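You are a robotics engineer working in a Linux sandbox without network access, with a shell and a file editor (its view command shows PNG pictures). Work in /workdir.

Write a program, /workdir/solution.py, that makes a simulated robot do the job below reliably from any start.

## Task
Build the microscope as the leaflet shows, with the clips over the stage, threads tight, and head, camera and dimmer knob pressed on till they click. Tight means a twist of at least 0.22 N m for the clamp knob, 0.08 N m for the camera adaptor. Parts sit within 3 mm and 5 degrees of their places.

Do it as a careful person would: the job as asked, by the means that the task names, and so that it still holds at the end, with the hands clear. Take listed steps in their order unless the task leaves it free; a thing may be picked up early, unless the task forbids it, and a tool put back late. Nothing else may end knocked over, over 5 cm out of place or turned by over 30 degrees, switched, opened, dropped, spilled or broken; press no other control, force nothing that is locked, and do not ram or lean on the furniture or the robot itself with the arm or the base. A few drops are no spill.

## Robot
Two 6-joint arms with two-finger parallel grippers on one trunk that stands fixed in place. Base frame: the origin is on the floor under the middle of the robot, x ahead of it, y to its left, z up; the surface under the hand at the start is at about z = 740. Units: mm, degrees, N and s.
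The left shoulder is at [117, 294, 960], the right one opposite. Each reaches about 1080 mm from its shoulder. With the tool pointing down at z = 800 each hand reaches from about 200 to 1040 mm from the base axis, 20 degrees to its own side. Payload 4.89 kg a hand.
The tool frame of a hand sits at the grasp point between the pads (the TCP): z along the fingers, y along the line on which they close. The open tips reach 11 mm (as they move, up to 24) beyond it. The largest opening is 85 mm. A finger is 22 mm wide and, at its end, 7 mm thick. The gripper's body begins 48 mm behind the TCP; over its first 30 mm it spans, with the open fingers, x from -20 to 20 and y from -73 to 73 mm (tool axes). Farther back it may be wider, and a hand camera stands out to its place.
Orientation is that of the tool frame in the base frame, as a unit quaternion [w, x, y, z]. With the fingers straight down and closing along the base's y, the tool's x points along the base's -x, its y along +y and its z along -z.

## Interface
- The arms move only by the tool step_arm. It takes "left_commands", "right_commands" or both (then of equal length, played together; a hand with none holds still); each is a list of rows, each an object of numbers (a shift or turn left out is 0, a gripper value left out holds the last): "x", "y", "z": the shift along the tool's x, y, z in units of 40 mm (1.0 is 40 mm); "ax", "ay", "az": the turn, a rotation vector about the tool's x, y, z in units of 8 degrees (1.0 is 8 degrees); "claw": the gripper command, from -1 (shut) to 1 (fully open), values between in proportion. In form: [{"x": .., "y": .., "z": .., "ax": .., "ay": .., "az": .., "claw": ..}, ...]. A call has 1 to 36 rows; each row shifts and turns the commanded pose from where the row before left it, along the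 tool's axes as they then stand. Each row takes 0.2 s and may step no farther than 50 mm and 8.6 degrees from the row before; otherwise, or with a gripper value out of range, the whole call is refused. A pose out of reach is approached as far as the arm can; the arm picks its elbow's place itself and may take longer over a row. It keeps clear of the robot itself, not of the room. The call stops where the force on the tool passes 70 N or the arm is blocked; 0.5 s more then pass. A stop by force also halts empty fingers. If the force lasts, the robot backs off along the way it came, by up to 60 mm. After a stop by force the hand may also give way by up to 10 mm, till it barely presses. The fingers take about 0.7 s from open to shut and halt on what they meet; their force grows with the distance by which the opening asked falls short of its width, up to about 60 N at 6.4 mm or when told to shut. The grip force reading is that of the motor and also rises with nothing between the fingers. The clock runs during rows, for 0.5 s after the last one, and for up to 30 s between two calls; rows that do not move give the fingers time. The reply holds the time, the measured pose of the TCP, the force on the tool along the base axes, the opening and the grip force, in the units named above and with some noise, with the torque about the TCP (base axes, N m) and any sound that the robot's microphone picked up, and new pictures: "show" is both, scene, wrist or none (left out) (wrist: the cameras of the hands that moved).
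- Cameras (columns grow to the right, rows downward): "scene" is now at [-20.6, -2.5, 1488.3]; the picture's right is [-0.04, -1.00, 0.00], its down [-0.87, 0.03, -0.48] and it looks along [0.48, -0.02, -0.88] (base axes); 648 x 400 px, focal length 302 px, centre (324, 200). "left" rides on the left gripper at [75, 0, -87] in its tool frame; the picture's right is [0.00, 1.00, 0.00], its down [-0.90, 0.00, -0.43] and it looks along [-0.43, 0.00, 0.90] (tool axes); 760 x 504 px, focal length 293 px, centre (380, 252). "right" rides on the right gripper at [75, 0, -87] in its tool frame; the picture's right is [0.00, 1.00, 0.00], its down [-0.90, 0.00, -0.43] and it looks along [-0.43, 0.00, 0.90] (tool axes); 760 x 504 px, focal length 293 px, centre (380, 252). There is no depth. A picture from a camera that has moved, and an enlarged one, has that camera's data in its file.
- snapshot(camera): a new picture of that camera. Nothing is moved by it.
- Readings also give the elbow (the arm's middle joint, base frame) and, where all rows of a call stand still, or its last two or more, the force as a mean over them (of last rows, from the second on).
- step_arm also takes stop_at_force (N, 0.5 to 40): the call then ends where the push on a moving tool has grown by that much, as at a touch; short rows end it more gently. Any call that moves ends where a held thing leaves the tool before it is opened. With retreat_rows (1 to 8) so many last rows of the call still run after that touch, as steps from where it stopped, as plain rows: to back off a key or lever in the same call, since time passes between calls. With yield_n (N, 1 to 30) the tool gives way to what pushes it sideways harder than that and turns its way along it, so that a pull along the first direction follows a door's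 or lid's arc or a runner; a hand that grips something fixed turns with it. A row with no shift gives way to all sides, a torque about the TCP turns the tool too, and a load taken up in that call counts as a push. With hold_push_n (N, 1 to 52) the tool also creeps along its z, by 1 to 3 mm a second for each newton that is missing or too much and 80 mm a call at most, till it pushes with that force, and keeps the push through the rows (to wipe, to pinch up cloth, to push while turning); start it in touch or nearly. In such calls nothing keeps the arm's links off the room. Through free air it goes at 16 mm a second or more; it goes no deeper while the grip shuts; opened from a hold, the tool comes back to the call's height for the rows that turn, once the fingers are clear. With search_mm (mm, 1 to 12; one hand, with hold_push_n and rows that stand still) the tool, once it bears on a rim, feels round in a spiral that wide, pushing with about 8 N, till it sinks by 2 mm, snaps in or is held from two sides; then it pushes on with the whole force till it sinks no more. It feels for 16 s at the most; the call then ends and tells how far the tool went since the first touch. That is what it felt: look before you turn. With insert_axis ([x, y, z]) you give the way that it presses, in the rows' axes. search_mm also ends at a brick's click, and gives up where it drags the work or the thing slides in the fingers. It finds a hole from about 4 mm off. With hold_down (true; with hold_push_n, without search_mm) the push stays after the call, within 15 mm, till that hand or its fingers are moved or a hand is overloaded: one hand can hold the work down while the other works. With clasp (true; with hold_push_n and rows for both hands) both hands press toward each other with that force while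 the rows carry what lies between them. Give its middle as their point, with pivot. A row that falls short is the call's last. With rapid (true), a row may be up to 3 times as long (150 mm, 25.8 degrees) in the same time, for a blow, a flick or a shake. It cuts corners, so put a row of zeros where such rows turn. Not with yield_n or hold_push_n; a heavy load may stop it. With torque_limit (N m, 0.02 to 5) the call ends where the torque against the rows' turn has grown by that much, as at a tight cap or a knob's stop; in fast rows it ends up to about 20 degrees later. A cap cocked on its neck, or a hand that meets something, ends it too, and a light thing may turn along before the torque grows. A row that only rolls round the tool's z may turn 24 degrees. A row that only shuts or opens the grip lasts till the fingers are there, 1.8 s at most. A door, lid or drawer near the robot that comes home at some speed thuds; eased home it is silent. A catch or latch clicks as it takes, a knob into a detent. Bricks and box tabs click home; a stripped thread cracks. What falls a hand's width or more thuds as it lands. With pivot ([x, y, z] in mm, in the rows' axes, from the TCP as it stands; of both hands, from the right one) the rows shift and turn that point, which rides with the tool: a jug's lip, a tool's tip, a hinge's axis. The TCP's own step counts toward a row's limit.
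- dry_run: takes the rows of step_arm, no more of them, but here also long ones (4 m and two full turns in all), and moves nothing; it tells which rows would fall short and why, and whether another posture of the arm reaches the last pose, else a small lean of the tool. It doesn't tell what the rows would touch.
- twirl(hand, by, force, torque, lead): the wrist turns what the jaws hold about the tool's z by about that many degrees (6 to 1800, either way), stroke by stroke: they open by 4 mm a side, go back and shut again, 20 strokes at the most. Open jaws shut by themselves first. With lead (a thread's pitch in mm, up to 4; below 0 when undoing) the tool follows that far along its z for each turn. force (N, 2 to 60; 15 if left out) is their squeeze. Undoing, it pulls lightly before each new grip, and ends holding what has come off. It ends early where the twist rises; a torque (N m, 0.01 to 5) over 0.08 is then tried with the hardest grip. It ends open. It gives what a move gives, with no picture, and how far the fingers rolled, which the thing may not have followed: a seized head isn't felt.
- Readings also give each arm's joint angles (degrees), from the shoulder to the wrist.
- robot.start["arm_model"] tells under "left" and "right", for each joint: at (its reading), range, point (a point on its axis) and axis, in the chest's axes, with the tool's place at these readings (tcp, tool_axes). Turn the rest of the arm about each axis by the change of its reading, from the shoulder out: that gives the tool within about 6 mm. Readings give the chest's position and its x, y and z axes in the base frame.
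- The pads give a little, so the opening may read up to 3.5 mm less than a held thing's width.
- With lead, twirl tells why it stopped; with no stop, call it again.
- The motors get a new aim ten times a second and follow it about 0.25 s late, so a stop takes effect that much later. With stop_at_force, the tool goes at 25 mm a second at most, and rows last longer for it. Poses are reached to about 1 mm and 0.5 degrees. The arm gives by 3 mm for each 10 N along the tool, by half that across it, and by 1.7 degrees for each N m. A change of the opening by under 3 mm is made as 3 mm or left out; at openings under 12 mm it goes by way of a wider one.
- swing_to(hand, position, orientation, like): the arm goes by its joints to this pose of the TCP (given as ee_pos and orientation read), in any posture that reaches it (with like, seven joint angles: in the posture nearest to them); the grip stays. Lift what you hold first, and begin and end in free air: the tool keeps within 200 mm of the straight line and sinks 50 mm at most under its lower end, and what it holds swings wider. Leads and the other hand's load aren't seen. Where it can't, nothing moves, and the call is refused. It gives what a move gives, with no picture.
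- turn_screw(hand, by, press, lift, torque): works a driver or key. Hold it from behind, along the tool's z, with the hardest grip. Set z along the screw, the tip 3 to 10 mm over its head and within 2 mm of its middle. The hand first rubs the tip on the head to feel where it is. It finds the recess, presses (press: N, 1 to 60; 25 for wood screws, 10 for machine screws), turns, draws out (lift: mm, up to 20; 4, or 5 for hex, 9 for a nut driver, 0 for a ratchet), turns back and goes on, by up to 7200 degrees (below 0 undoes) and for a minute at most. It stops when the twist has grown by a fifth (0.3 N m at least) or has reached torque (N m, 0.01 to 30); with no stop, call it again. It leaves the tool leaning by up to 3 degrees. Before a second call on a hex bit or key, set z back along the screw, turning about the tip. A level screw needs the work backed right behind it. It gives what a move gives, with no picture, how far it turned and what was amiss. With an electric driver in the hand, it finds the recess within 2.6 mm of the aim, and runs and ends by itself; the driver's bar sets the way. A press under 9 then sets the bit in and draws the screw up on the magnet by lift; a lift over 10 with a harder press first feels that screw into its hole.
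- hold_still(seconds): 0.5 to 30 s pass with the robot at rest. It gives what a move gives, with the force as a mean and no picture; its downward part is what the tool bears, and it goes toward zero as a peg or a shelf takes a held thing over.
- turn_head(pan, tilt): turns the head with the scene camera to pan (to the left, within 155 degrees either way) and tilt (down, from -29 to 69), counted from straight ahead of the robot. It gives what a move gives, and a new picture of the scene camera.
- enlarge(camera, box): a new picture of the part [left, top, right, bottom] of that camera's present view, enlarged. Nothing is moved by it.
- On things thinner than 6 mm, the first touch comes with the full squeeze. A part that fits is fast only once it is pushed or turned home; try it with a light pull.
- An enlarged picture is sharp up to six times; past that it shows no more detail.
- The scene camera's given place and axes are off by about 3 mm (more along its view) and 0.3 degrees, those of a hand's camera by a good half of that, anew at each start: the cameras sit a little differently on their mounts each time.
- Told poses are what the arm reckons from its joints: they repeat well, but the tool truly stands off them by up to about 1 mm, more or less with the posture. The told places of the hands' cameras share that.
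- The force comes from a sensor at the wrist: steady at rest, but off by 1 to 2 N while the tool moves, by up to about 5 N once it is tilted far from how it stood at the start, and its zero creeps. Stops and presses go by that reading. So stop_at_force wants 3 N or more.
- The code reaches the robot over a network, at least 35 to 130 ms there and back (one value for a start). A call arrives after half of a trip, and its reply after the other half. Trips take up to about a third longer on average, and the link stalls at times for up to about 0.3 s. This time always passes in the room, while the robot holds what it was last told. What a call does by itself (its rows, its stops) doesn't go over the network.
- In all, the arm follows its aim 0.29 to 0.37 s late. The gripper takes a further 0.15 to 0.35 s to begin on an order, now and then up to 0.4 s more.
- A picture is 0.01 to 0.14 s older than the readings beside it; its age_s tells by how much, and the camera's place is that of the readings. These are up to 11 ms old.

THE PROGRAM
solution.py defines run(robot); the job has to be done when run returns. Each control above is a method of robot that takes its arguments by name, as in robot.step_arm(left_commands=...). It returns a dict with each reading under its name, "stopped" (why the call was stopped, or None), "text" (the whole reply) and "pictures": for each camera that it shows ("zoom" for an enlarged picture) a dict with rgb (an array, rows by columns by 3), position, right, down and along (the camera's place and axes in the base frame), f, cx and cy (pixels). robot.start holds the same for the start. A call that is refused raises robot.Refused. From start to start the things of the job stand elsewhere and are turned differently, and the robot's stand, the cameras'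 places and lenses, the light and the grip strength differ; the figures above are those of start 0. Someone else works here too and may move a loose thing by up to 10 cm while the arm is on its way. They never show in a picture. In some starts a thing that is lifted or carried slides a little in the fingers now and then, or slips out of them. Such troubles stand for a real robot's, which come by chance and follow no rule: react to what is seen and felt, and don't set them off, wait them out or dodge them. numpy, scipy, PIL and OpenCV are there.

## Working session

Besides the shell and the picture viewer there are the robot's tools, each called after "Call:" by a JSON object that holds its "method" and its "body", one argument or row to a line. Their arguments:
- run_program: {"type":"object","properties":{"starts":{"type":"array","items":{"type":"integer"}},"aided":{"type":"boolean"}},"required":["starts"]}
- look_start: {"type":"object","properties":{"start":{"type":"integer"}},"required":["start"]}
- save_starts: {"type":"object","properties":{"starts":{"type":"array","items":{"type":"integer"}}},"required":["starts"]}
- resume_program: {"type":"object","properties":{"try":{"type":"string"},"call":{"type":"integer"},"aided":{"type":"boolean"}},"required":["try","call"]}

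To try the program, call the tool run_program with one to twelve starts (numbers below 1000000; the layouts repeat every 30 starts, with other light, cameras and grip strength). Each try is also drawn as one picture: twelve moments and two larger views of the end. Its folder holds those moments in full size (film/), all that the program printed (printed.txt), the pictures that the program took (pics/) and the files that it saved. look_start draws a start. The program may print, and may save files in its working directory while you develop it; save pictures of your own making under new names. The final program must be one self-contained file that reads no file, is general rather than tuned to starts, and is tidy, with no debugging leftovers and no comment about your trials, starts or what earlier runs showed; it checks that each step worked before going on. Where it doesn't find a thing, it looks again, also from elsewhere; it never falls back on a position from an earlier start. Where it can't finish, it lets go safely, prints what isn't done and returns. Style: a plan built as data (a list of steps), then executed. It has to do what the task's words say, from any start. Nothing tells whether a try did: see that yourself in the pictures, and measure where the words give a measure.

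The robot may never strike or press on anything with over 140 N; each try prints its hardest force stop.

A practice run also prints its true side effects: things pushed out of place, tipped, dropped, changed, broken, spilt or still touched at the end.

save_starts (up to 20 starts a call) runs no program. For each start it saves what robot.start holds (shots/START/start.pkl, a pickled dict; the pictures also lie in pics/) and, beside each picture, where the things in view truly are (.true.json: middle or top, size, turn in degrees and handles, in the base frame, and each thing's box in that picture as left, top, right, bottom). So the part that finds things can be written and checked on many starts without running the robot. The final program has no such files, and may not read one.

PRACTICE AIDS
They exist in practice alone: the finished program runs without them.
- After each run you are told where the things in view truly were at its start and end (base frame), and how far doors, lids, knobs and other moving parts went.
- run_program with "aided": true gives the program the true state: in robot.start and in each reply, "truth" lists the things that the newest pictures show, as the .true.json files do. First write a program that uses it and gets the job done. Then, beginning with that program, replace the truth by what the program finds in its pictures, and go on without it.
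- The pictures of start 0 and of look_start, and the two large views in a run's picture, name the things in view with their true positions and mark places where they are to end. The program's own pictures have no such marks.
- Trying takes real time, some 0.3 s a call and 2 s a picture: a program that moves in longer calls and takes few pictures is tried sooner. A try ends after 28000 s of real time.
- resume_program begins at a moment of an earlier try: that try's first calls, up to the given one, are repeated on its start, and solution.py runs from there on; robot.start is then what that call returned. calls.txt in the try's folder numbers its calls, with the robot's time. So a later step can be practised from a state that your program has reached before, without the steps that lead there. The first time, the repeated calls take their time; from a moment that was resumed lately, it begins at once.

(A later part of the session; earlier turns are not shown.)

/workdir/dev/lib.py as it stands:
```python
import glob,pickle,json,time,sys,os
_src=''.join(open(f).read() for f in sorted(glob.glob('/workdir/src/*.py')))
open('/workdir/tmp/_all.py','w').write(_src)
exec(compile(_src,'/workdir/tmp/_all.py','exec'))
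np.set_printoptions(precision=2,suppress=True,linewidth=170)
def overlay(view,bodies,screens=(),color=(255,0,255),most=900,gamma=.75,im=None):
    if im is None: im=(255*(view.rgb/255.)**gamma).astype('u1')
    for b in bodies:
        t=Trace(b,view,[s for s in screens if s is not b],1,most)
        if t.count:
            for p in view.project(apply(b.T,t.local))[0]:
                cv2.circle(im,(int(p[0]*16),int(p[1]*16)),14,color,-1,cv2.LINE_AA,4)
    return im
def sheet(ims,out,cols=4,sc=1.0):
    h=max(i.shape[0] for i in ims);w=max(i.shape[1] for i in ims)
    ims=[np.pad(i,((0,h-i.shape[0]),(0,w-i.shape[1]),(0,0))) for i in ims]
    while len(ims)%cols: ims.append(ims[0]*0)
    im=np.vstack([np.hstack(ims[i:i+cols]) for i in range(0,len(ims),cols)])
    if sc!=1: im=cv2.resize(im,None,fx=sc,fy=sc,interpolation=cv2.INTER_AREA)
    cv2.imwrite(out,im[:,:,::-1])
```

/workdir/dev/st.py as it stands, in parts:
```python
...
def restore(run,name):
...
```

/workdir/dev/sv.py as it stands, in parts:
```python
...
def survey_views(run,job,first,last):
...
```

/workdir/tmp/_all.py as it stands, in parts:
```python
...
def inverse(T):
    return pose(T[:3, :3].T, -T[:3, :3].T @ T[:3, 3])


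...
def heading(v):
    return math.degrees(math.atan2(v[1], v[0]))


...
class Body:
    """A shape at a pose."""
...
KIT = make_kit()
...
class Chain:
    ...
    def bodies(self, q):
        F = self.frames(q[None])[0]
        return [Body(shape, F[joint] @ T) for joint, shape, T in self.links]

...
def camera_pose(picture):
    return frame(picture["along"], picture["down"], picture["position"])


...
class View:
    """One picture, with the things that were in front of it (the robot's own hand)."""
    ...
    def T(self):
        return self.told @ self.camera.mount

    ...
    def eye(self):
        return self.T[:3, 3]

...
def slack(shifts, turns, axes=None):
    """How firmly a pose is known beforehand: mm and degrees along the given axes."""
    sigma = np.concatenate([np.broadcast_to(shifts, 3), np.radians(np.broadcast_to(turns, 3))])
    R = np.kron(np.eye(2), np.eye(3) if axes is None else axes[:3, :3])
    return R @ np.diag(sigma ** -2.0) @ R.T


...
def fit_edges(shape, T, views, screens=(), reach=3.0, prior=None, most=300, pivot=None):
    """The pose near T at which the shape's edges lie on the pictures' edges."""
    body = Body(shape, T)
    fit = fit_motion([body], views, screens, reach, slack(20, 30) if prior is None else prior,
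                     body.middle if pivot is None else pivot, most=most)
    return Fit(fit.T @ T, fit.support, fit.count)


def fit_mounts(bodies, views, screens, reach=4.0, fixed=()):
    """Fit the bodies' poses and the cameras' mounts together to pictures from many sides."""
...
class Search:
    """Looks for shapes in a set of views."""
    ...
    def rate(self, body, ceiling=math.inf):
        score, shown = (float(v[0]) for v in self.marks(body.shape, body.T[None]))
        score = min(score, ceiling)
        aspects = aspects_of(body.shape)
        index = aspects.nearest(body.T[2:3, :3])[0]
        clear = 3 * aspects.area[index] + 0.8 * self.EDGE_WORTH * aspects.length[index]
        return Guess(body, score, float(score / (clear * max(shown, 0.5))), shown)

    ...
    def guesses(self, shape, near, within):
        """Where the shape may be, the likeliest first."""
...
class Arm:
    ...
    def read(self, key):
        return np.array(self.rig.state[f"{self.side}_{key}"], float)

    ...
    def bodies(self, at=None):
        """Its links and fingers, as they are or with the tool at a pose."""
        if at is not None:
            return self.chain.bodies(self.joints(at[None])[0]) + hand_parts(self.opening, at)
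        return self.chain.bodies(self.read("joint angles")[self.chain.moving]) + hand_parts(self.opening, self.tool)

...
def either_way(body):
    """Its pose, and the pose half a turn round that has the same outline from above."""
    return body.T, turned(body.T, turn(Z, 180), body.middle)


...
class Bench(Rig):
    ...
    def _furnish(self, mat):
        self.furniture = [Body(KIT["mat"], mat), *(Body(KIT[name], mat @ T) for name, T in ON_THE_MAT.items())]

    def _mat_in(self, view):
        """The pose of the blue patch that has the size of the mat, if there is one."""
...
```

```bash
cd /workdir; cat dev/hooks.py dev/sv.py dev/t.py dev/st.py; head -60 runs/016_start7/calls.txt; head -20 runs/016_start7/log.txt
```

```text
import pickle,time,os,json,traceback,re
np.set_printoptions(precision=2,suppress=True,linewidth=200)
_K=int(os.getcwd().split('start')[-1]);_CFG=json.load(open('/workdir/tmp/cfg.json'));_LOG=open('log.txt','w');_N=[0,0];_T0=time.time();_TR=[]
def _f(w): return f'{w:.2f}' if isinstance(w,(float,np.floating)) else '('+' '.join(map(_f,w))+')' if isinstance(w,tuple) else str(w)
def _log(*w): print(*map(_f,w),file=_LOG,flush=True)
_call=Rig.call
def call(self,control,**a):
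    _N[0]+=1;r=_call(self,control,**a)
    if control not in('enlarge','turn_head'):
        opts={k:v for k,v in a.items() if not k.endswith('commands') and k!='insert_axis'}
        open('texts.txt','a').write(f'#{_N[0]} {control} {opts}\n{r["text"]}\n')
        extra=[l for l in r['text'].split('\n') if l.strip() and not re.match(r'(t|left_[\w ]*|right_[\w ]*|chest [\w ]*|head pan, tilt):',l)]
        extra=[l for l in extra if not re.match(r'(Executed|Played) \d+ (of \d+ )?rows?\.$',l)]
        extra=[l for l in extra if not re.search('joints allow|changed by as much|stops so far',l)]
        if extra: _log('   #',_N[0],control,*opts.values(),'|',' / '.join(extra)[:520])
    return r
Rig.call=call
def _overlay(view,bodies):
    im=(255*(view.rgb/255.)**.75).astype('u1')
    for b,c in zip(bodies,[(255,0,255)]+[(0,255,0)]*60):
        t=Trace(b,view,[s for s in bodies if s is not b],1,250)
        if t.count:
            for p in view.project(apply(b.T,t.local))[0]: cv2.circle(im,(int(p[0]*16),int(p[1]*16)),20,c,-1,cv2.LINE_AA,4)
    return im
def _state(self):
    return dict(furniture=[(b.shape.name,b.T) for b in self.furniture],loose=[(b.shape.name,b.T) for b in self.loose],built={k:(b.shape.name,b.T) for k,b in self.built.items()},
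      mounts=[(c.mount,c.tint,c.seat) for c in(self.head,self.arms[0].camera,self.arms[1].camera)],aims=[a.aim for a in self.arms],todo=[s.name for s in self.todo],call=_N[0],
      loads=[a.load and (a.load.shape.name,a.load.T) for a in self.arms],state={k:x for k,x in self.state.items() if k not in('pictures','text','truth')})
def note(self,*words,views=(),bodies=(),move=None,prior=None):
    if move is not None:
        m=move;words+=(m.arm.side,'w',m.hold.width,'open',m.opening,'cost',m.cost,'slants',slant_of(np.array([m.start@m.grasp,m.goal@m.grasp])).round(),'tip',apply(m.grasp,[0,0,tip_reach(m.hold.width)]).round(1),'cam',round(heading((m.goal@m.grasp)[:3,0])),'to',m.goal[:3,3].round(),round(angle(m.goal[:3,2],Z)))
    if words[0]=='inspect': words+=(bodies[0].middle.round(1),round(angle(bodies[0].T[:3,2],Z),1))
    if words[0] in('load','check','hover','inspect') and len(bodies):
        c=[t for t in self.state.get('truth') or [] if t['name']==bodies[0].shape.name and 'centre' in t];mid=sum(bodies[0].bounds)/2
        if c: t=min(c,key=lambda t:np.linalg.norm(mid-t['centre']));words+=('ERR',(mid-t['centre']).round(1),'tilt',round(angle(bodies[0].T[:3,2],Z)),t.get('tilt'),*(['yaw',round(wrap(heading(bodies[0].T[:3,0])-t.get('yaw',t.get('turn',0))-90,bodies[0].shape.symmetry),1)] if bodies[0].shape.symmetry and bodies[0].T[2,2]>.9 else []),*(['PRIOR',(sum(prior.bounds)/2-t['centre']).round(1)] if prior else []))
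    if len(views):
        _N[1]+=1;words+=(f'[{_N[1]}]',)
        for i,v in enumerate(views):
            im=_overlay(v,list(bodies));cv2.putText(im,f'{_N[1]} {words[0]} {self.todo[0].name if self.todo else ""}',(5,28),0,.9,(255,255,0),2);cv2.imwrite(f'n{_N[1]:03d}_{i}.jpg',im[:,:,::-1])
        pickle.dump(dict(words=words,truth=self.state.get('truth'),prior=prior and prior.T,job=_state(self),bodies=[(b.shape.name,b.T) for b in bodies],views=[dict(cam=v.camera.name,png=cv2.imencode('.png',v.rgb)[1],told=v.told,f=v.f,centre=v.centre,screens=[(s.shape.name,s.T) for s in v.screens if s.shape.name!='link']) for v in views]),open(f'n{_N[1]:03d}.pkl','wb'))
    _log(f' {self.state["t"]:.0f}s',*words)
    if words[0]=='TROUBLE':
        if not isinstance(words[1],Trouble): _log(''.join(traceback.format_exception(words[1])))
        _TR.append(1);pickle.dump(_state(self),open(f't{len(_TR):02d}.pkl','wb'))
        if len(_TR)>_CFG.get('troubles',10): raise _Enough
Job.note=note
def _restore(job,S):
    B=lambda x:Body(KIT[x[0]],x[1].copy())
    job.furniture=[B(x) for x in S['furniture']];job.loose=[B(x) for x in S['loose']];job.built={k:B(x) for k,x in S['built'].items()}
    for c,(m,t,s) in zip((job.head,job.arms[0].camera,job.arms[1].camera),S['mounts']): c.mount,c.tint,c.seat=m,t,s
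    job.todo=[s for s in PLAN if s.name in S['todo']]
_do=Job.do
class _Enough(BaseException): pass
def do(self,step):
    i=PLAN.index(step);pickle.dump(_state(self),open(f's{i:02d}.pkl','wb'))
    if i>=_CFG.get('stop',99): raise _Enough
    if _CFG.get('bail') and self.state['t']>_CFG['bail']: raise _Enough
    _log(f'== {i} {step.name} call {_N[0]} t {self.state["t"]:.0f} real {time.time()-_T0:.0f}');return _do(self,step)
Job.do=do
_ts=Bench.take_stock
def take_stock(self,names,views=()):
    _TR.append(1) if len(names)<20 else 0
    if len(_TR)>_CFG.get('troubles',10): raise _Enough
    _ts(self,names,views);_log(' stock',len(self.loose),'of',len(names),f't {self.state["t"]:.0f}',[(p.shape.name,*map(int,p.middle),round(angle(p.T[:3,2],Z))) for p in self.loose if p.T[2,2]<.97],[b.shape.name for b in self.furniture[4:]])
Bench.take_stock=take_stock
_prepare=Job.prepare
def prepare(self):
    path=f'/workdir/tmp/ready{_K}.pkl'
    if _CFG.get('resume'):
        S=pickle.load(open(_CFG['resume'],'rb'));_restore(self,S);self.state.update(self.robot.real_start);_N[0]=S['call']
        for a,aim in zip(self.arms,S['aims']): a.aim=aim
    elif _CFG.get('cached') and os.path.exists(path):
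        for arm in self.arms: arm.slide(moved(arm.aim,max(0.,1150-arm.aim[2,3])*Z),200)
        self.clear_the_view();_restore(self,pickle.load(open(path,'rb')));self.face(self.middle)
    else:
        _prepare(self);pickle.dump(_state(self),open(path,'wb'))
    if 'only' in _CFG: self.todo=[PLAN[i] for i in _CFG['only']]
Job.prepare=prepare
_sight=Job.sight;_J=dict(_CFG.get('jolt',{}))
def sight(self,arm,part,point):
    if _J.get(str(_K))==PLAN.index(self.todo[0]):
        _J.clear();M=moved(turned(np.eye(4),turn(Z,12),self.base.middle),(50,-40,0));_log('JOLT')
        for b in self.built.values(): b.T=M@b.T
    return _sight(self,arm,part,point)
Job.sight=sight
_run=run
def run(robot):
    if not _CFG.get('resume'): pickle.dump({k:v for k,v in robot.start.items() if k!='truth'},open('start.pkl','wb'))
    if _CFG.get('resume'):
        class R:
            start=pickle.load(open(f'/workdir/shots/{_K}/start.pkl','rb'));real_start=robot.start;Refused=robot.Refused
            def __getattr__(s,k): return getattr(robot,k)
        r=R()
    else: r=robot
    try: _run(r)
    except _Enough: pass
    except Exception: _log(traceback.format_exc());print(traceback.format_exc()[-300:])
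exec(open('/workdir/dev/st.py').read())
def survey_views(run,job,first,last):
    cams={c.name:c for c in (job.head,job.arms[0].camera,job.arms[1].camera)};out=[]
    for f in sorted(glob.glob(f'/workdir/runs/{run}/pics/*.json')):
        if f.endswith('true.json'): continue
        k=int(os.path.basename(f)[:3])
        if not first<=k<=last: continue
        d=json.load(open(f));d['rgb']=cv2.imread(f[:-4]+'png')[:,:,::-1];p=np.array(d['position'])
        out.append((os.path.basename(f),d))
    return out
def stock_views(run,job):
    """The views of the first survey, with their cameras and the hands' fingers as screens."""
    out=[];items=survey_views(run,job,0,200);k=[i for i,(n,d) in enumerate(items) if 'scene' in n][2]
    for n,d in items[k+1:k+19]:
        if 'zoom' not in n: break
        T=camera_pose(d)
        if T[2,3]>1400: out.append(View(d,job.head,[b for a in job.arms for b in a.bodies(a.parking)]));continue
        side=0 if len(out)<10 else 1;arm=job.arms[side];tool=T@inverse(arm.camera.seat)
        out.append(View(d,arm.camera,arm.bodies(tool)+arm.other.bodies(arm.other.parking)))
    return out
exec(open('/workdir/dev/st.py').read())
def head_views(run,job):
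    out=[]
    for f in sorted(glob.glob(f'runs/{run}/pics/*.json')):
        if f.endswith('true.json') or os.path.basename(f).startswith('000'): continue
        d=json.load(open(f));d['rgb']=cv2.imread(f[:-4]+'png')[:,:,::-1]
        out.append(View(d,job.head,[]))
        if len(out)==2: return out
job=restore('015_start7','s00');print('base',job.base.T[:3,3],heading(job.base.T[:3,0]))
job.head.mount=np.eye(4)
views=head_views('015_start7',job)
for i in range(4):
    gs=Search(views,job.furniture[:4]).guesses(KIT['base'],job.middle,200)
    print([(round(g.score),round(g.merit,2),round(heading(g.body.T[:3,0]))) for g in gs])
flip=turned(job.base.T,turn(Z,180),job.base.middle)
fits=[fit_edges(KIT['base'],T,views[1:],(),8,slack((20,20,.5),(.1,.1,10))) for T in (job.base.T,flip)]
print([(f.support,f.count) for f in fits])
sheet([overlay(views[1],[Body(KIT['base'],f.T)]) for f in fits],'tmp/a.png',2)
exec(open('/workdir/dev/lib.py').read())
class _R:
    def __init__(s,start): s.start=start
def restore(run,name):
    k=int(run.split('start')[1]);S=pickle.load(open(f'/workdir/runs/{run}/{name}.pkl','rb'));P=S
    if 'job' in S: S=S['job']
    job=Job(_R(pickle.load(open(f'/workdir/shots/{k%30}/start.pkl' if not os.path.exists(f'/workdir/runs/{run}/start.pkl') else f'/workdir/runs/{run}/start.pkl','rb'))))
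    B=lambda x:Body(KIT[x[0]],x[1].copy())
    job.furniture=[B(x) for x in S['furniture']];job.loose=[B(x) for x in S['loose']];job.built={k:B(x) for k,x in S['built'].items()}
    cams={c.name:c for c in (job.head,job.arms[0].camera,job.arms[1].camera)}
    for c,(m,t,s) in zip(cams.values(),S['mounts']): c.mount,c.tint,c.seat=m,t,s
    job.todo=[s for s in PLAN if s.name in S['todo']];job.state.update(S['state'])
    for a,aim,l in zip(job.arms,S['aims'],S['loads']): a.aim=aim;a.load=l and B(l)
    job.views=[]
    shapes={s.name:s for s in (FINGER,INNER_LINK,OUTER_LINK,PALM)}
    for v in P.get('views',[]):
        w=View.__new__(View);w.rgb=cv2.imdecode(v['png'],1);w.camera=cams[v['cam']];w.told=v['told'];w.f=v['f'];w.centre=v['centre'];w.size=np.array(w.rgb.shape[1::-1]);w.screens=[Body(shapes[n],T) for n,T in v['screens']]
        job.views.append(w)
    job.noted=[B(x) for x in P.get('bodies',[])];job.words=P.get('words')
    return job
def why_room(arm,T,opening=None):
    job=arm.rig;poses=T[None];q,ok=arm.chain.solve(poses);balls=arm.chain.balls(q);mv=arm.chain.ball_joints>0;other=arm.other.bodies()
    print('q',q[0].round(),ok,'links/things',clearance(balls[:,mv],arm.chain.ball_radii[mv]+10,job.bodies,35),'links/other',clearance(balls[:,mv],arm.chain.ball_radii[mv]+10,other,35),'hand/other',clearance(apply(poses,HAND_BALLS[:,:3]),HAND_BALLS[:,3]+10,other,35),'self',arm.chain.self_clearance(balls,poses)-15,'hand',hand_room(poses,arm.opening if opening is None else opening,[*job.bodies,*job.stand],arm.load))
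1 1.4 s step_arm
2 2.9 s step_arm
3 5.3 s step_arm
4 7.9 s step_arm
5 9.0 s turn_head
6 9.2 s enlarge
7 15.9 s step_arm
8 16.0 s enlarge
9 20.3 s step_arm
10 20.4 s enlarge
11 24.3 s step_arm
12 24.5 s enlarge
13 28.9 s step_arm
14 29.1 s enlarge
15 31.1 s step_arm
16 31.2 s enlarge
17 35.1 s step_arm
18 35.2 s enlarge
19 37.9 s step_arm
20 38.9 s step_arm
21 42.5 s step_arm
22 43.6 s turn_head
23 43.8 s enlarge
24 50.0 s step_arm
25 50.1 s enlarge
26 54.5 s step_arm
27 54.6 s enlarge
28 58.7 s step_arm
29 58.8 s enlarge
30 62.9 s step_arm
31 63.0 s enlarge
32 65.0 s step_arm
33 65.1 s enlarge
34 69.6 s step_arm
35 69.7 s enlarge
36 72.5 s step_arm
37 73.5 s step_arm
38 77.2 s step_arm
39 78.3 s turn_head
40 78.5 s enlarge
41 84.7 s step_arm
42 84.8 s enlarge
43 89.1 s step_arm
44 89.2 s enlarge
45 92.9 s step_arm
46 93.0 s enlarge
47 97.5 s step_arm
48 97.6 s enlarge
49 99.7 s step_arm
50 99.8 s enlarge
51 103.4 s step_arm
52 103.5 s enlarge
53 108.0 s step_arm
54 113.5 s step_arm
55 113.6 s enlarge
56 117.7 s step_arm
57 117.8 s enlarge
58 121.7 s step_arm
59 121.8 s enlarge
60 126.2 s step_arm
 stock 20 of 20 t 187 [('short spacer', 313, 131, 756, 24), ('camera adaptor', 646, -290, 762, 89), ('eyepiece', 388, -385, 751, 89), ('stage clip', 437, 205, 750, 72), ('stage clip', 420, 242, 757, 94)] ['scrap tray', 'head rack', 'tube rack', 'clip rack', 'eyepiece rack']
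== 0 dimmer knob call 101 t 187 real 280
 226s inspect True [ 338.5 -131.5  756.7] 0.40 ERR [-1.5  0.5 -0.3] tilt 0 0 [1]
 226s move right w 20 open 34.00 cost 5.55 slants [0. 0.] tip [0.  0.  4.5] cam 144 to [439. -75. 771.] 0
 235s hover 0.67 [ 0.05 -0.27  0.09] 0.18 ERR [-1.4  0.2 -0.2] tilt 0 0 [2]
 241s grip 20.00 20 53.7 [ 0.3 -0.6  0.2]
 250s track 0.61 233 [-0.64  0.38 -0.  ] -0.05
 250s track 0.47 140 [-0.1   0.45 -0.  ] -0.11
 250s line up 0.35 179 [ 1.68 -1.44 -0.32]
 250s load [0.57, 0.58, 0.45, 0.58, 0.57, 0.58, 0.58, 0.47, 0.14, 0.16, 0.15, 0.1] 278 [-0.83 -0.12  0.4 ] [-0.15  0.38 -0.01] ERR [-2.5  0.8 -0.1] tilt 0 1 PRIOR [-1.6  0.9 -0.5] [3]
 256s touch 2.53 10 [ 0.1 -1.1  0.7]
 258s down 2.53 [-0.1 -0.8  1.9]
 261s track 0.69 225 [ 0.32 -0.11 -0.  ] 0.10
 261s track 0.57 87 [ 0.15  0.13 -0.  ] -0.00
 261s line up 0.44 107 [ 0.47 -1.28 -0.36]
 261s check [0.57, 0.57, 0.58, 0.12] 382 [0.13 0.01 1.77] [ 0.07  0.04 -0.01] lean 0.57 0.54 ERR [-1.2  0.4 -0.8] tilt 0 0 [4]
   # 128 step_arm 40 | heard: snap
 271s pressed 1.08 snap [ 0.7 -0.6  1.3]
 275s track 0.70 232 [-0.18 -0.16 -0.  ] 0.01
 275s track 0.52 90 [ 0.2   0.04 -0.  ] 0.01
```

```bash
cd /workdir; ls runs/016_start7/pics | head -60; cat dev/lib.py; cat src/e_view.py
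```

```text
000_left.json
000_left.png
000_right.json
000_right.png
000_scene.json
000_scene.png
006_scene.json
006_scene.png
007_zoom.json
007_zoom.png
010_zoom.json
010_zoom.png
012_zoom.json
012_zoom.png
015_zoom.json
015_zoom.png
017_zoom.json
017_zoom.png
020_zoom.json
020_zoom.png
022_zoom.json
022_zoom.png
027_scene.json
027_scene.png
028_zoom.json
028_zoom.png
031_zoom.json
031_zoom.png
033_zoom.json
033_zoom.png
036_zoom.json
036_zoom.png
038_zoom.json
038_zoom.png
041_zoom.json
041_zoom.png
043_zoom.json
043_zoom.png
048_scene.json
048_scene.png
049_zoom.json
049_zoom.png
052_zoom.json
052_zoom.png
054_zoom.json
054_zoom.png
057_zoom.json
057_zoom.png
059_zoom.json
059_zoom.png
062_zoom.json
062_zoom.png
064_zoom.json
064_zoom.png
068_zoom.json
068_zoom.png
071_zoom.json
071_zoom.png
073_zoom.json
073_zoom.png
import glob,pickle,json,time,sys,os
_src=''.join(open(f).read() for f in sorted(glob.glob('/workdir/src/*.py')))
open('/workdir/tmp/_all.py','w').write(_src)
exec(compile(_src,'/workdir/tmp/_all.py','exec'))
np.set_printoptions(precision=2,suppress=True,linewidth=170)
def overlay(view,bodies,screens=(),color=(255,0,255),most=900,gamma=.75,im=None):
    if im is None: im=(255*(view.rgb/255.)**gamma).astype('u1')
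    for b in bodies:
        t=Trace(b,view,[s for s in screens if s is not b],1,most)
        if t.count:
            for p in view.project(apply(b.T,t.local))[0]:
                cv2.circle(im,(int(p[0]*16),int(p[1]*16)),14,color,-1,cv2.LINE_AA,4)
    return im
def sheet(ims,out,cols=4,sc=1.0):
    h=max(i.shape[0] for i in ims);w=max(i.shape[1] for i in ims)
    ims=[np.pad(i,((0,h-i.shape[0]),(0,w-i.shape[1]),(0,0))) for i in ims]
    while len(ims)%cols: ims.append(ims[0]*0)
    im=np.vstack([np.hstack(ims[i:i+cols]) for i in range(0,len(ims),cols)])
    if sc!=1: im=cv2.resize(im,None,fx=sc,fy=sc,interpolation=cv2.INTER_AREA)
    cv2.imwrite(out,im[:,:,::-1])

# ---------------------------------------------------------------------------
# Pictures, and fitting a shape's edges to them
# ---------------------------------------------------------------------------

RNG = np.random.default_rng(0)


def camera_pose(picture):
    return frame(picture["along"], picture["down"], picture["position"])


class Camera:
    """A camera's told seat on what carries it, and how it is found to sit off that (mount)."""

    def __init__(self, name, picture, to_carrier):
        self.name, self.f = name, picture["f"]
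        self.size = np.array(picture["rgb"].shape[1::-1])
        self.seat = to_carrier @ camera_pose(picture)
        self.mount = np.eye(4)
        self.tint = None        # the mat's colour as this camera shows it


class View:
    """One picture, with the things that were in front of it (the robot's own hand)."""

    def __init__(self, picture, camera, screens=()):
        self.rgb = np.ascontiguousarray(picture["rgb"][..., :3])
        self.camera, self.screens = camera, list(screens)
        self.told = camera_pose(picture)
        self.f = picture["f"]
        self.centre = np.array([picture["cx"], picture["cy"]]) - 0.5
        self.size = np.array(self.rgb.shape[1::-1])

    @property
    def T(self):
        return self.told @ self.camera.mount

    @property
    def eye(self):
        return self.T[:3, 3]

    def project(self, points):
        """Pixels and depths of points."""
        c = apply(inverse(self.T), points)
        depth = np.maximum(c[..., 2], 1.0)
        return c[..., :2] * (self.f / depth[..., None]) + self.centre, depth

    def inside(self, pixels, margin=0.0):
        return ((pixels >= margin) & (pixels <= self.size - 1 - margin)).all(-1)

    @cached_property
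    def tones(self):
        """The picture with its dark tones stretched, so that their edges count too."""
        curve = np.log(np.arange(256, dtype=np.float32) + 25)
        return cv2.GaussianBlur(curve[self.rgb], (0, 0), 0.8)


class Trace:
    """The edges that a picture shows near those expected of a body."""
    KEPT = 6

    def __init__(self, body, view, screens, reach, most, wanted=True):
        shape, eye = body.shape, view.eye
        wanted = wanted & view.inside(view.project(apply(body.T, shape.edges))[0], 3)
        chosen = shape.outline(apply(inverse(body.T), eye), most, RNG, wanted)
        points = apply(body.T, shape.edges[chosen])
        pixels, depth = view.project(points)
        keep = np.ones(len(chosen), bool)
        lifted = points + 0.4 * unit(eye - points) + 0.2 * unit(shape.before + shape.after)[chosen] @ body.T[:3, :3].T
        for screen in [*view.screens, *screens]:
            keep[keep] = ~screen.hides(lifted[keep], eye)
        self.view, self.local = view, shape.edges[chosen[keep]]
        self.count = len(self.local)
        if not self.count:
            return
        pixels, self.scale = pixels[keep], depth[keep] / view.f
        ahead = view.project(apply(body.T, self.local + 0.05 * unit(shape.ways[chosen[keep]])))[0]
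        along = unit(ahead - pixels)
        self.across = along[:, ::-1] * (1, -1)
        self.start = (pixels * self.across).sum(1)
        self._find(view.tones, pixels, along, int(np.clip(reach / self.scale.mean(), 3, 60)))

    def _find(self, tones, pixels, along, reach):
        steps = np.arange(-reach - 2, reach + 3)
        line = pixels[:, None] + steps[:, None] * self.across[:, None]
        width = np.clip(0.35 / self.scale.mean(), 1.0, 2.5)
        rows = [cv2.remap(tones, (line + k * width * along[:, None]).astype(np.float32), None,
                          cv2.INTER_LINEAR, borderMode=cv2.BORDER_REPLICATE) for k in (-1, 0, 1)]
        mean = sum(rows) / 3
        slope = np.linalg.norm(mean[:, 2:] - mean[:, :-2], axis=2) / 2
        aslant = np.linalg.norm(rows[2] - rows[0], axis=2)[:, 2:-2] / (2 * width)
        left, middle, right = slope[:, :-2], slope[:, 1:-1], slope[:, 2:]
        noise = 0.008 + 1.5 * np.percentile(slope, 30)
        strength = np.maximum(middle - 1.5 * aslant, 0) * ((middle > left) & (middle >= right))
        strength = strength ** 2 / (strength ** 2 + (2 * noise) ** 2) * (0.7 + 0.3 * np.tanh(8 * strength))
        offset = steps[2:-2] + 0.5 * (left - right) / np.minimum(left + right - 2 * middle, -1e-6)
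        best = np.argsort(-strength, axis=1)[:, :self.KEPT]
        self.strength = np.take_along_axis(strength, best, 1)
        self.offset = np.take_along_axis(np.clip(offset, -reach - 1, reach + 1), best, 1)

    def match(self, T, blur):
        """For each sample: the way to its edge (mm), the belief in it, its place and its normal."""
        points = apply(T, self.local)
        pixels = self.view.project(points)[0]
        gone = (pixels * self.across).sum(1) - self.start
        misses = (self.offset - gone[:, None]) * self.scale[:, None]
        blur = np.maximum(blur, 0.9 * self.scale)[:, None]
        belief = self.strength * np.exp(-0.5 * (misses / blur) ** 2)
        total = belief.sum(1)
        R = self.view.T[:3, :3]
        slant = ((pixels - self.view.centre) * self.across).sum(1) / self.view.f
        normal = np.column_stack([self.across, -slant]) @ R.T
        return (belief * misses).sum(1) / (total + 1e-9), np.minimum(total, 1.0), points, normal


def twist(step, about):
    """The small motion (shift, turn in radians) about a point."""
    return moved(turned(np.eye(4), Rotation.from_rotvec(step[3:]).as_matrix(), about), step[:3])


def slack(shifts, turns, axes=None):
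    """How firmly a pose is known beforehand: mm and degrees along the given axes."""
    sigma = np.concatenate([np.broadcast_to(shifts, 3), np.radians(np.broadcast_to(turns, 3))])
    R = np.kron(np.eye(2), np.eye(3) if axes is None else axes[:3, :3])
    return R @ np.diag(sigma ** -2.0) @ R.T


@dataclass
class Fit:
    T: np.ndarray
    support: float          # the share of the expected edges that the pictures show
    count: int


def fit_motion(bodies, views, screens, reach, prior, pivot, within=math.inf, most=300):
    """The common motion that lays the bodies' edges (those so near to the pivot) on the pictures' edges."""
    motion = np.eye(4)
    wanted = [np.linalg.norm(apply(body.T, body.shape.edges) - pivot, axis=1) < within for body in bodies]
    sights = [(k, view) for k, body in enumerate(bodies) for view in views
              if wanted[k].any() and view.inside(view.project(body.skin)[0]).any()]
    shares = np.array([body.shape.radius * edges.mean() ** 0.5 for body, edges in zip(bodies, wanted)])
    shares = (most * shares / max(shares.max(), 1e-6)).astype(int) + 6
    for stage in np.geomspace(reach / 2, 0.1, 21).reshape(3, -1):
        placed = [Body(body.shape, motion @ body.T) for body in bodies]
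        traces = [(k, Trace(placed[k], view, [*screens, *placed[:k], *placed[k + 1:]], 2 * stage[0] + 0.3,
                            shares[k], wanted[k])) for k, view in sights]
        traces = [(k, trace) for k, trace in traces if trace.count > 5]
        if not traces:
            return Fit(motion, 0.0, 0)
        for blur in np.repeat(stage, 2):
            about = apply(motion, pivot)
            miss, belief, points, normal = (np.concatenate(column) for column in zip(
                *(trace.match(motion @ bodies[k].T, blur) for k, trace in traces)))
            J = np.column_stack([normal, np.cross(points - about, normal)])
            weight = belief / (belief + 0.15) / (12 * (blur ** 2 + 0.04))
            off = np.concatenate([about - pivot, np.radians(rotvec(motion))])
            step = np.linalg.solve((J.T * weight) @ J + prior, J.T @ (weight * miss) - prior @ off)
            motion = twist(step, about) @ motion
    belief = np.concatenate([trace.match(motion @ bodies[k].T, 0.2)[1] for k, trace in traces])
    return Fit(motion, float(belief.mean()), len(belief))


def fit_edges(shape, T, views, screens=(), reach=3.0, prior=None, most=300, pivot=None):
    """The pose near T at which the shape's edges lie on the pictures' edges."""
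    body = Body(shape, T)
    fit = fit_motion([body], views, screens, reach, slack(20, 30) if prior is None else prior,
                     body.middle if pivot is None else pivot, most=most)
    return Fit(fit.T @ T, fit.support, fit.count)


def fit_mounts(bodies, views, screens, reach=4.0, fixed=()):
    """Fit the bodies' poses and the cameras' mounts together to pictures from many sides."""
    bodies = [*bodies, *fixed]
    cameras = list({view.camera.name: view.camera for view in views}.values())
    size = 6 * (len(cameras) + len(bodies))
    support = 0.0
    for stage in np.geomspace(reach / 2, 0.12, 24).reshape(4, -1):
        traces = [(k, Trace(body, view, [b for b in [*bodies, *screens] if b is not body], 2 * stage[0] + 0.3, 400))
                  for k, body in enumerate(bodies) for view in views]
        traces = [(k, trace) for k, trace in traces if trace.count > 10]
        for blur in np.repeat(stage, 2):
            H, g, beliefs = np.eye(size) * 1e-3, np.zeros(size), []
            for c, camera in enumerate(cameras):
                firm = slack(*((3.0, 0.3) if camera.name == "scene" else (1.8, 0.18)))
                off = np.concatenate([camera.mount[:3, 3], np.radians(rotvec(camera.mount))])
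                H[6 * c:6 * c + 6, 6 * c:6 * c + 6] += firm
                g[6 * c:6 * c + 6] -= firm @ off
            for k, trace in traces:
                view, body = trace.view, bodies[k]
                miss, belief, points, normal = trace.match(body.T, blur)
                c, b, R = 6 * cameras.index(view.camera), 6 * (len(cameras) + k), view.T[:3, :3]
                J = np.zeros((len(miss), size))
                J[:, c:c + 6] = -np.column_stack([normal @ R, np.cross(points - view.eye, normal) @ R])
                J[:, b:b + 6] = np.column_stack([normal, np.cross(points - body.middle, normal)]) * (body not in fixed)
                weight = belief / (belief + 0.15) / (40 * (blur ** 2 + 0.04))
                H += (J.T * weight) @ J
                g += J.T @ (weight * miss)
                beliefs.append(belief)
            steps = np.linalg.solve(H, g).reshape(-1, 6)
            for camera, step in zip(cameras, steps):
                camera.mount = camera.mount @ twist(step, np.zeros(3))
            for body, step in zip(bodies, steps[len(cameras):]):
                body.T = twist(step, body.middle) @ body.T
            support = float(np.concatenate(beliefs).mean()) if beliefs else 0.0
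    return support
```

```bash
cd /workdir; export OMP_NUM_THREADS=1; cat > dev/t2.py <<'E'
exec(open('/workdir/dev/sv.py').read())
run='016_start7'
job=restore(run,'s00');print('base',job.base.T[:3,3],heading(job.base.T[:3,0]))
true=job.base.T.copy()
items=survey_views(run,job,6,64)
ims=[]
for a,b in ((10,22),(31,43),(52,64)):
    arm=job.arms[0];vs=[]
    for n,d in items:
        if a<=int(n[:3])<=b:
            tool=camera_pose(d)@inverse(arm.camera.seat);vs.append(View(d,arm.camera,arm.bodies(tool)))
    for flip in (0,1):
        for k in range(2):
            arm.camera.mount=np.eye(4)
            base=Body(KIT['base'],either_way(Body(KIT['base'],true))[flip])
            print(a,flip,fit_mounts([base],vs,[],8.0),base.T[:3,3], vs[0].eye)
    ims+= [overlay(v,[Body(KIT['base'],true)]) for v in vs]
sheet(ims,'tmp/a.png',6,.45)
E
python dev/t2.py
```

```text
base [493.84 -25.3  748.9 ] 0.02317730419489863
10 0 0.5706692236495728 [494.38 -26.01 749.34] [565.35 -12.59 951.58]
10 0 0.571736125190614 [494.39 -26.01 749.33] [565.34 -12.6  951.57]
10 1 0.40392095305651776 [544.37 -25.98 749.56] [565.57 -12.58 951.64]
10 1 0.40594523464663734 [544.38 -25.99 749.56] [565.55 -12.56 951.65]
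31 0 0.5390340653998502 [494.33 -26.01 749.08] [526.23 -12.19 949.78]
31 0 0.5358267051593492 [494.34 -26.02 749.09] [526.22 -12.19 949.79]
31 1 0.43524399237034045 [544.42 -26.04 749.26] [526.43 -12.11 949.83]
31 1 0.43558227640247577 [544.42 -26.04 749.26] [526.43 -12.09 949.85]
52 0 0.5402225524515192 [494.26 -25.98 749.04] [540.09 -12.   954.1 ]
52 0 0.5396183196604968 [494.26 -25.97 749.04] [540.1  -12.02 954.09]
52 1 0.39627113758977245 [544.32 -25.9  749.35] [540.45 -12.04 954.26]
52 1 0.3904511158615668 [544.31 -25.9  749.34] [540.46 -12.02 954.26]
```

```bash
cd /workdir; export OMP_NUM_THREADS=1; cat > dev/t2.py <<'E'
exec(open('/workdir/dev/sv.py').read())
run='016_start7'
job=restore(run,'s00');print('base',job.base.T[:3,3],heading(job.base.T[:3,0]))
true=job.base.T.copy()
items=dict(survey_views(run,job,6,64))
ims=[]
job.head.mount=np.eye(4)
for a,b in (('006_scene.json','007_zoom.json'),('027_scene.json','028_zoom.json'),('048_scene.json','049_zoom.json')):
    scr=[b for a in job.arms for b in a.bodies(a.parking)]
    views=[View(items[a],job.head,scr),View(items[b],job.head,scr)]
    mat=job._mat_in(views[0]);job._furnish(mat);print('mat',mat[:3,3],heading(mat[:3,0]))
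    for rep in range(2):
        search, shape = Search(views, job.furniture), KIT["base"]
        gs=search.guesses(shape, job.middle, 200)[:3]
        print([(round(g.score),round(g.merit,2),g.body.T[:3,3].round(),round(heading(g.body.T[:3,0]))) for g in gs])
        fits = [fit_edges(shape, T, views[1:], (), 8, slack((20, 20, 0.5), (0.1, 0.1, 10))) for guess in gs if guess.merit > Search.FAIR for T in either_way(guess.body)]
        for f in fits: print('   ',round(f.support,2),round(search.rate(Body(shape,f.T)).score),f.T[:3,3].round(1),round(heading(f.T[:3,0]),1))
    fit = max(fits, key=lambda fit: fit.support * search.rate(Body(shape, fit.T)).score)
    ims.append(overlay(views[1],[Body(shape,fit.T)]))
sheet(ims,'tmp/a.png',2,1)
E
python dev/t2.py
```

```text
base [493.84 -25.3  748.9 ] 0.02317730419489863
mat [575.1  -24.38 740.  ] 0.3877605497837067
[(147665, 0.7, array([490., -19., 750.]), -8), (102562, 0.46, array([501., -28., 750.]), 74), (100973, 0.65, array([625., -23., 745.]), 178)]
    0.63 152668 [493.4 -21.9 751.1] -0.1
    0.46 129478 [543.1 -21.8 751.5] -180.0
    0.19 87010 [493.6 -22.3 750.4] 68.0
    0.09 56837 [512.5  25.3 750.2] -104.6
    0.17 100219 [620.1 -21.4 746.7] -179.7
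    0.16 103971 [568.3 -22.6 745.6] -1.5
[(145801, 0.69, array([489., -16., 750.]), -8), (134088, 0.62, array([545., -22., 750.]), -179), (86352, 0.48, array([ 616., -119.,  750.]), 126)]
    0.62 153327 [493.4 -21.9 751.1] -0.0
    0.45 129363 [543.3 -21.8 751.3] -180.0
    0.47 127894 [543.2 -21.8 751.4] -180.0
    0.61 153494 [493.3 -21.9 751.1] -0.0
    0.09 71031 [ 622.7 -121.5  750.1] 128.7
    0.05 40454 [588.2 -77.  750. ] -51.1
mat [575.09 -24.05 740.  ] 0.387765884399414
[(120770, 0.58, array([496., -42., 750.]), 24), (111501, 0.61, array([592., -21., 744.]), -179), (87347, 0.39, array([500., -29., 750.]), 96)]
    0.07 108281 [491.3 -44.1 749.9] 30.0
    0.05 26101 [543.2 -20.  750. ] -153.6
    0.2 110523 [586.2 -21.9 746.8] -180.0
    0.22 122965 [539.9 -22.1 745.8] -1.0
    0.2 74840 [493.7 -22.2 750.3] 98.7
    0.11 33356 [487.4  25.2 750.6] -82.3
[(147696, 0.71, array([492., -15., 749.]), -7), (112722, 0.62, array([586., -21., 750.]), -180), (87382, 0.49, array([ 615., -117.,  750.]), 126)]
    0.61 154492 [494.2 -22.  750.1] 0.0
    0.47 129461 [543.9 -21.8 750.6] -180.0
    0.24 110664 [581.8 -21.7 751.4] -179.9
    0.26 125682 [531.2 -22.  751.3] -0.6
    0.05 79830 [ 621.1 -116.   750.1] 127.5
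    0.06 58888 [586.9 -69.6 750.1] -53.9
mat [575.09 -24.05 740.  ] 0.3877687454223633
[(150678, 0.72, array([495., -23., 750.]), -8), (104789, 0.47, array([502., -23., 750.]), 76), (87968, 0.49, array([ 618., -119.,  748.]), 126)]
    0.27 125447 [493.4 -22.4 749.8] -5.7
    0.47 129748 [543.5 -21.8 751.1] -180.0
    0.2 82138 [494.  -22.5 750. ] 79.6
    0.09 40514 [517.   26.4 749.7] -108.6
    0.08 72496 [ 621.7 -119.6  747.9] 130.5
    0.07 37959 [587.5 -79.3 747.3] -48.0
[(144907, 0.68, array([488., -18., 750.]), -7), (134429, 0.62, array([546., -21., 749.]), -179), (103563, 0.48, array([505., -29., 750.]), 68)]
    0.62 152698 [493.5 -21.9 750.9] -0.0
    0.34 127888 [542.9 -21.8 751.5] 179.9
    0.47 129642 [543.6 -21.8 750.9] -180.0
    0.61 152711 [493.7 -21.9 750.7] -0.0
    0.13 93415 [497.4 -23.  749.3] 66.2
    0.05 54000 [528.7  14.8 749.8] -116.0
```

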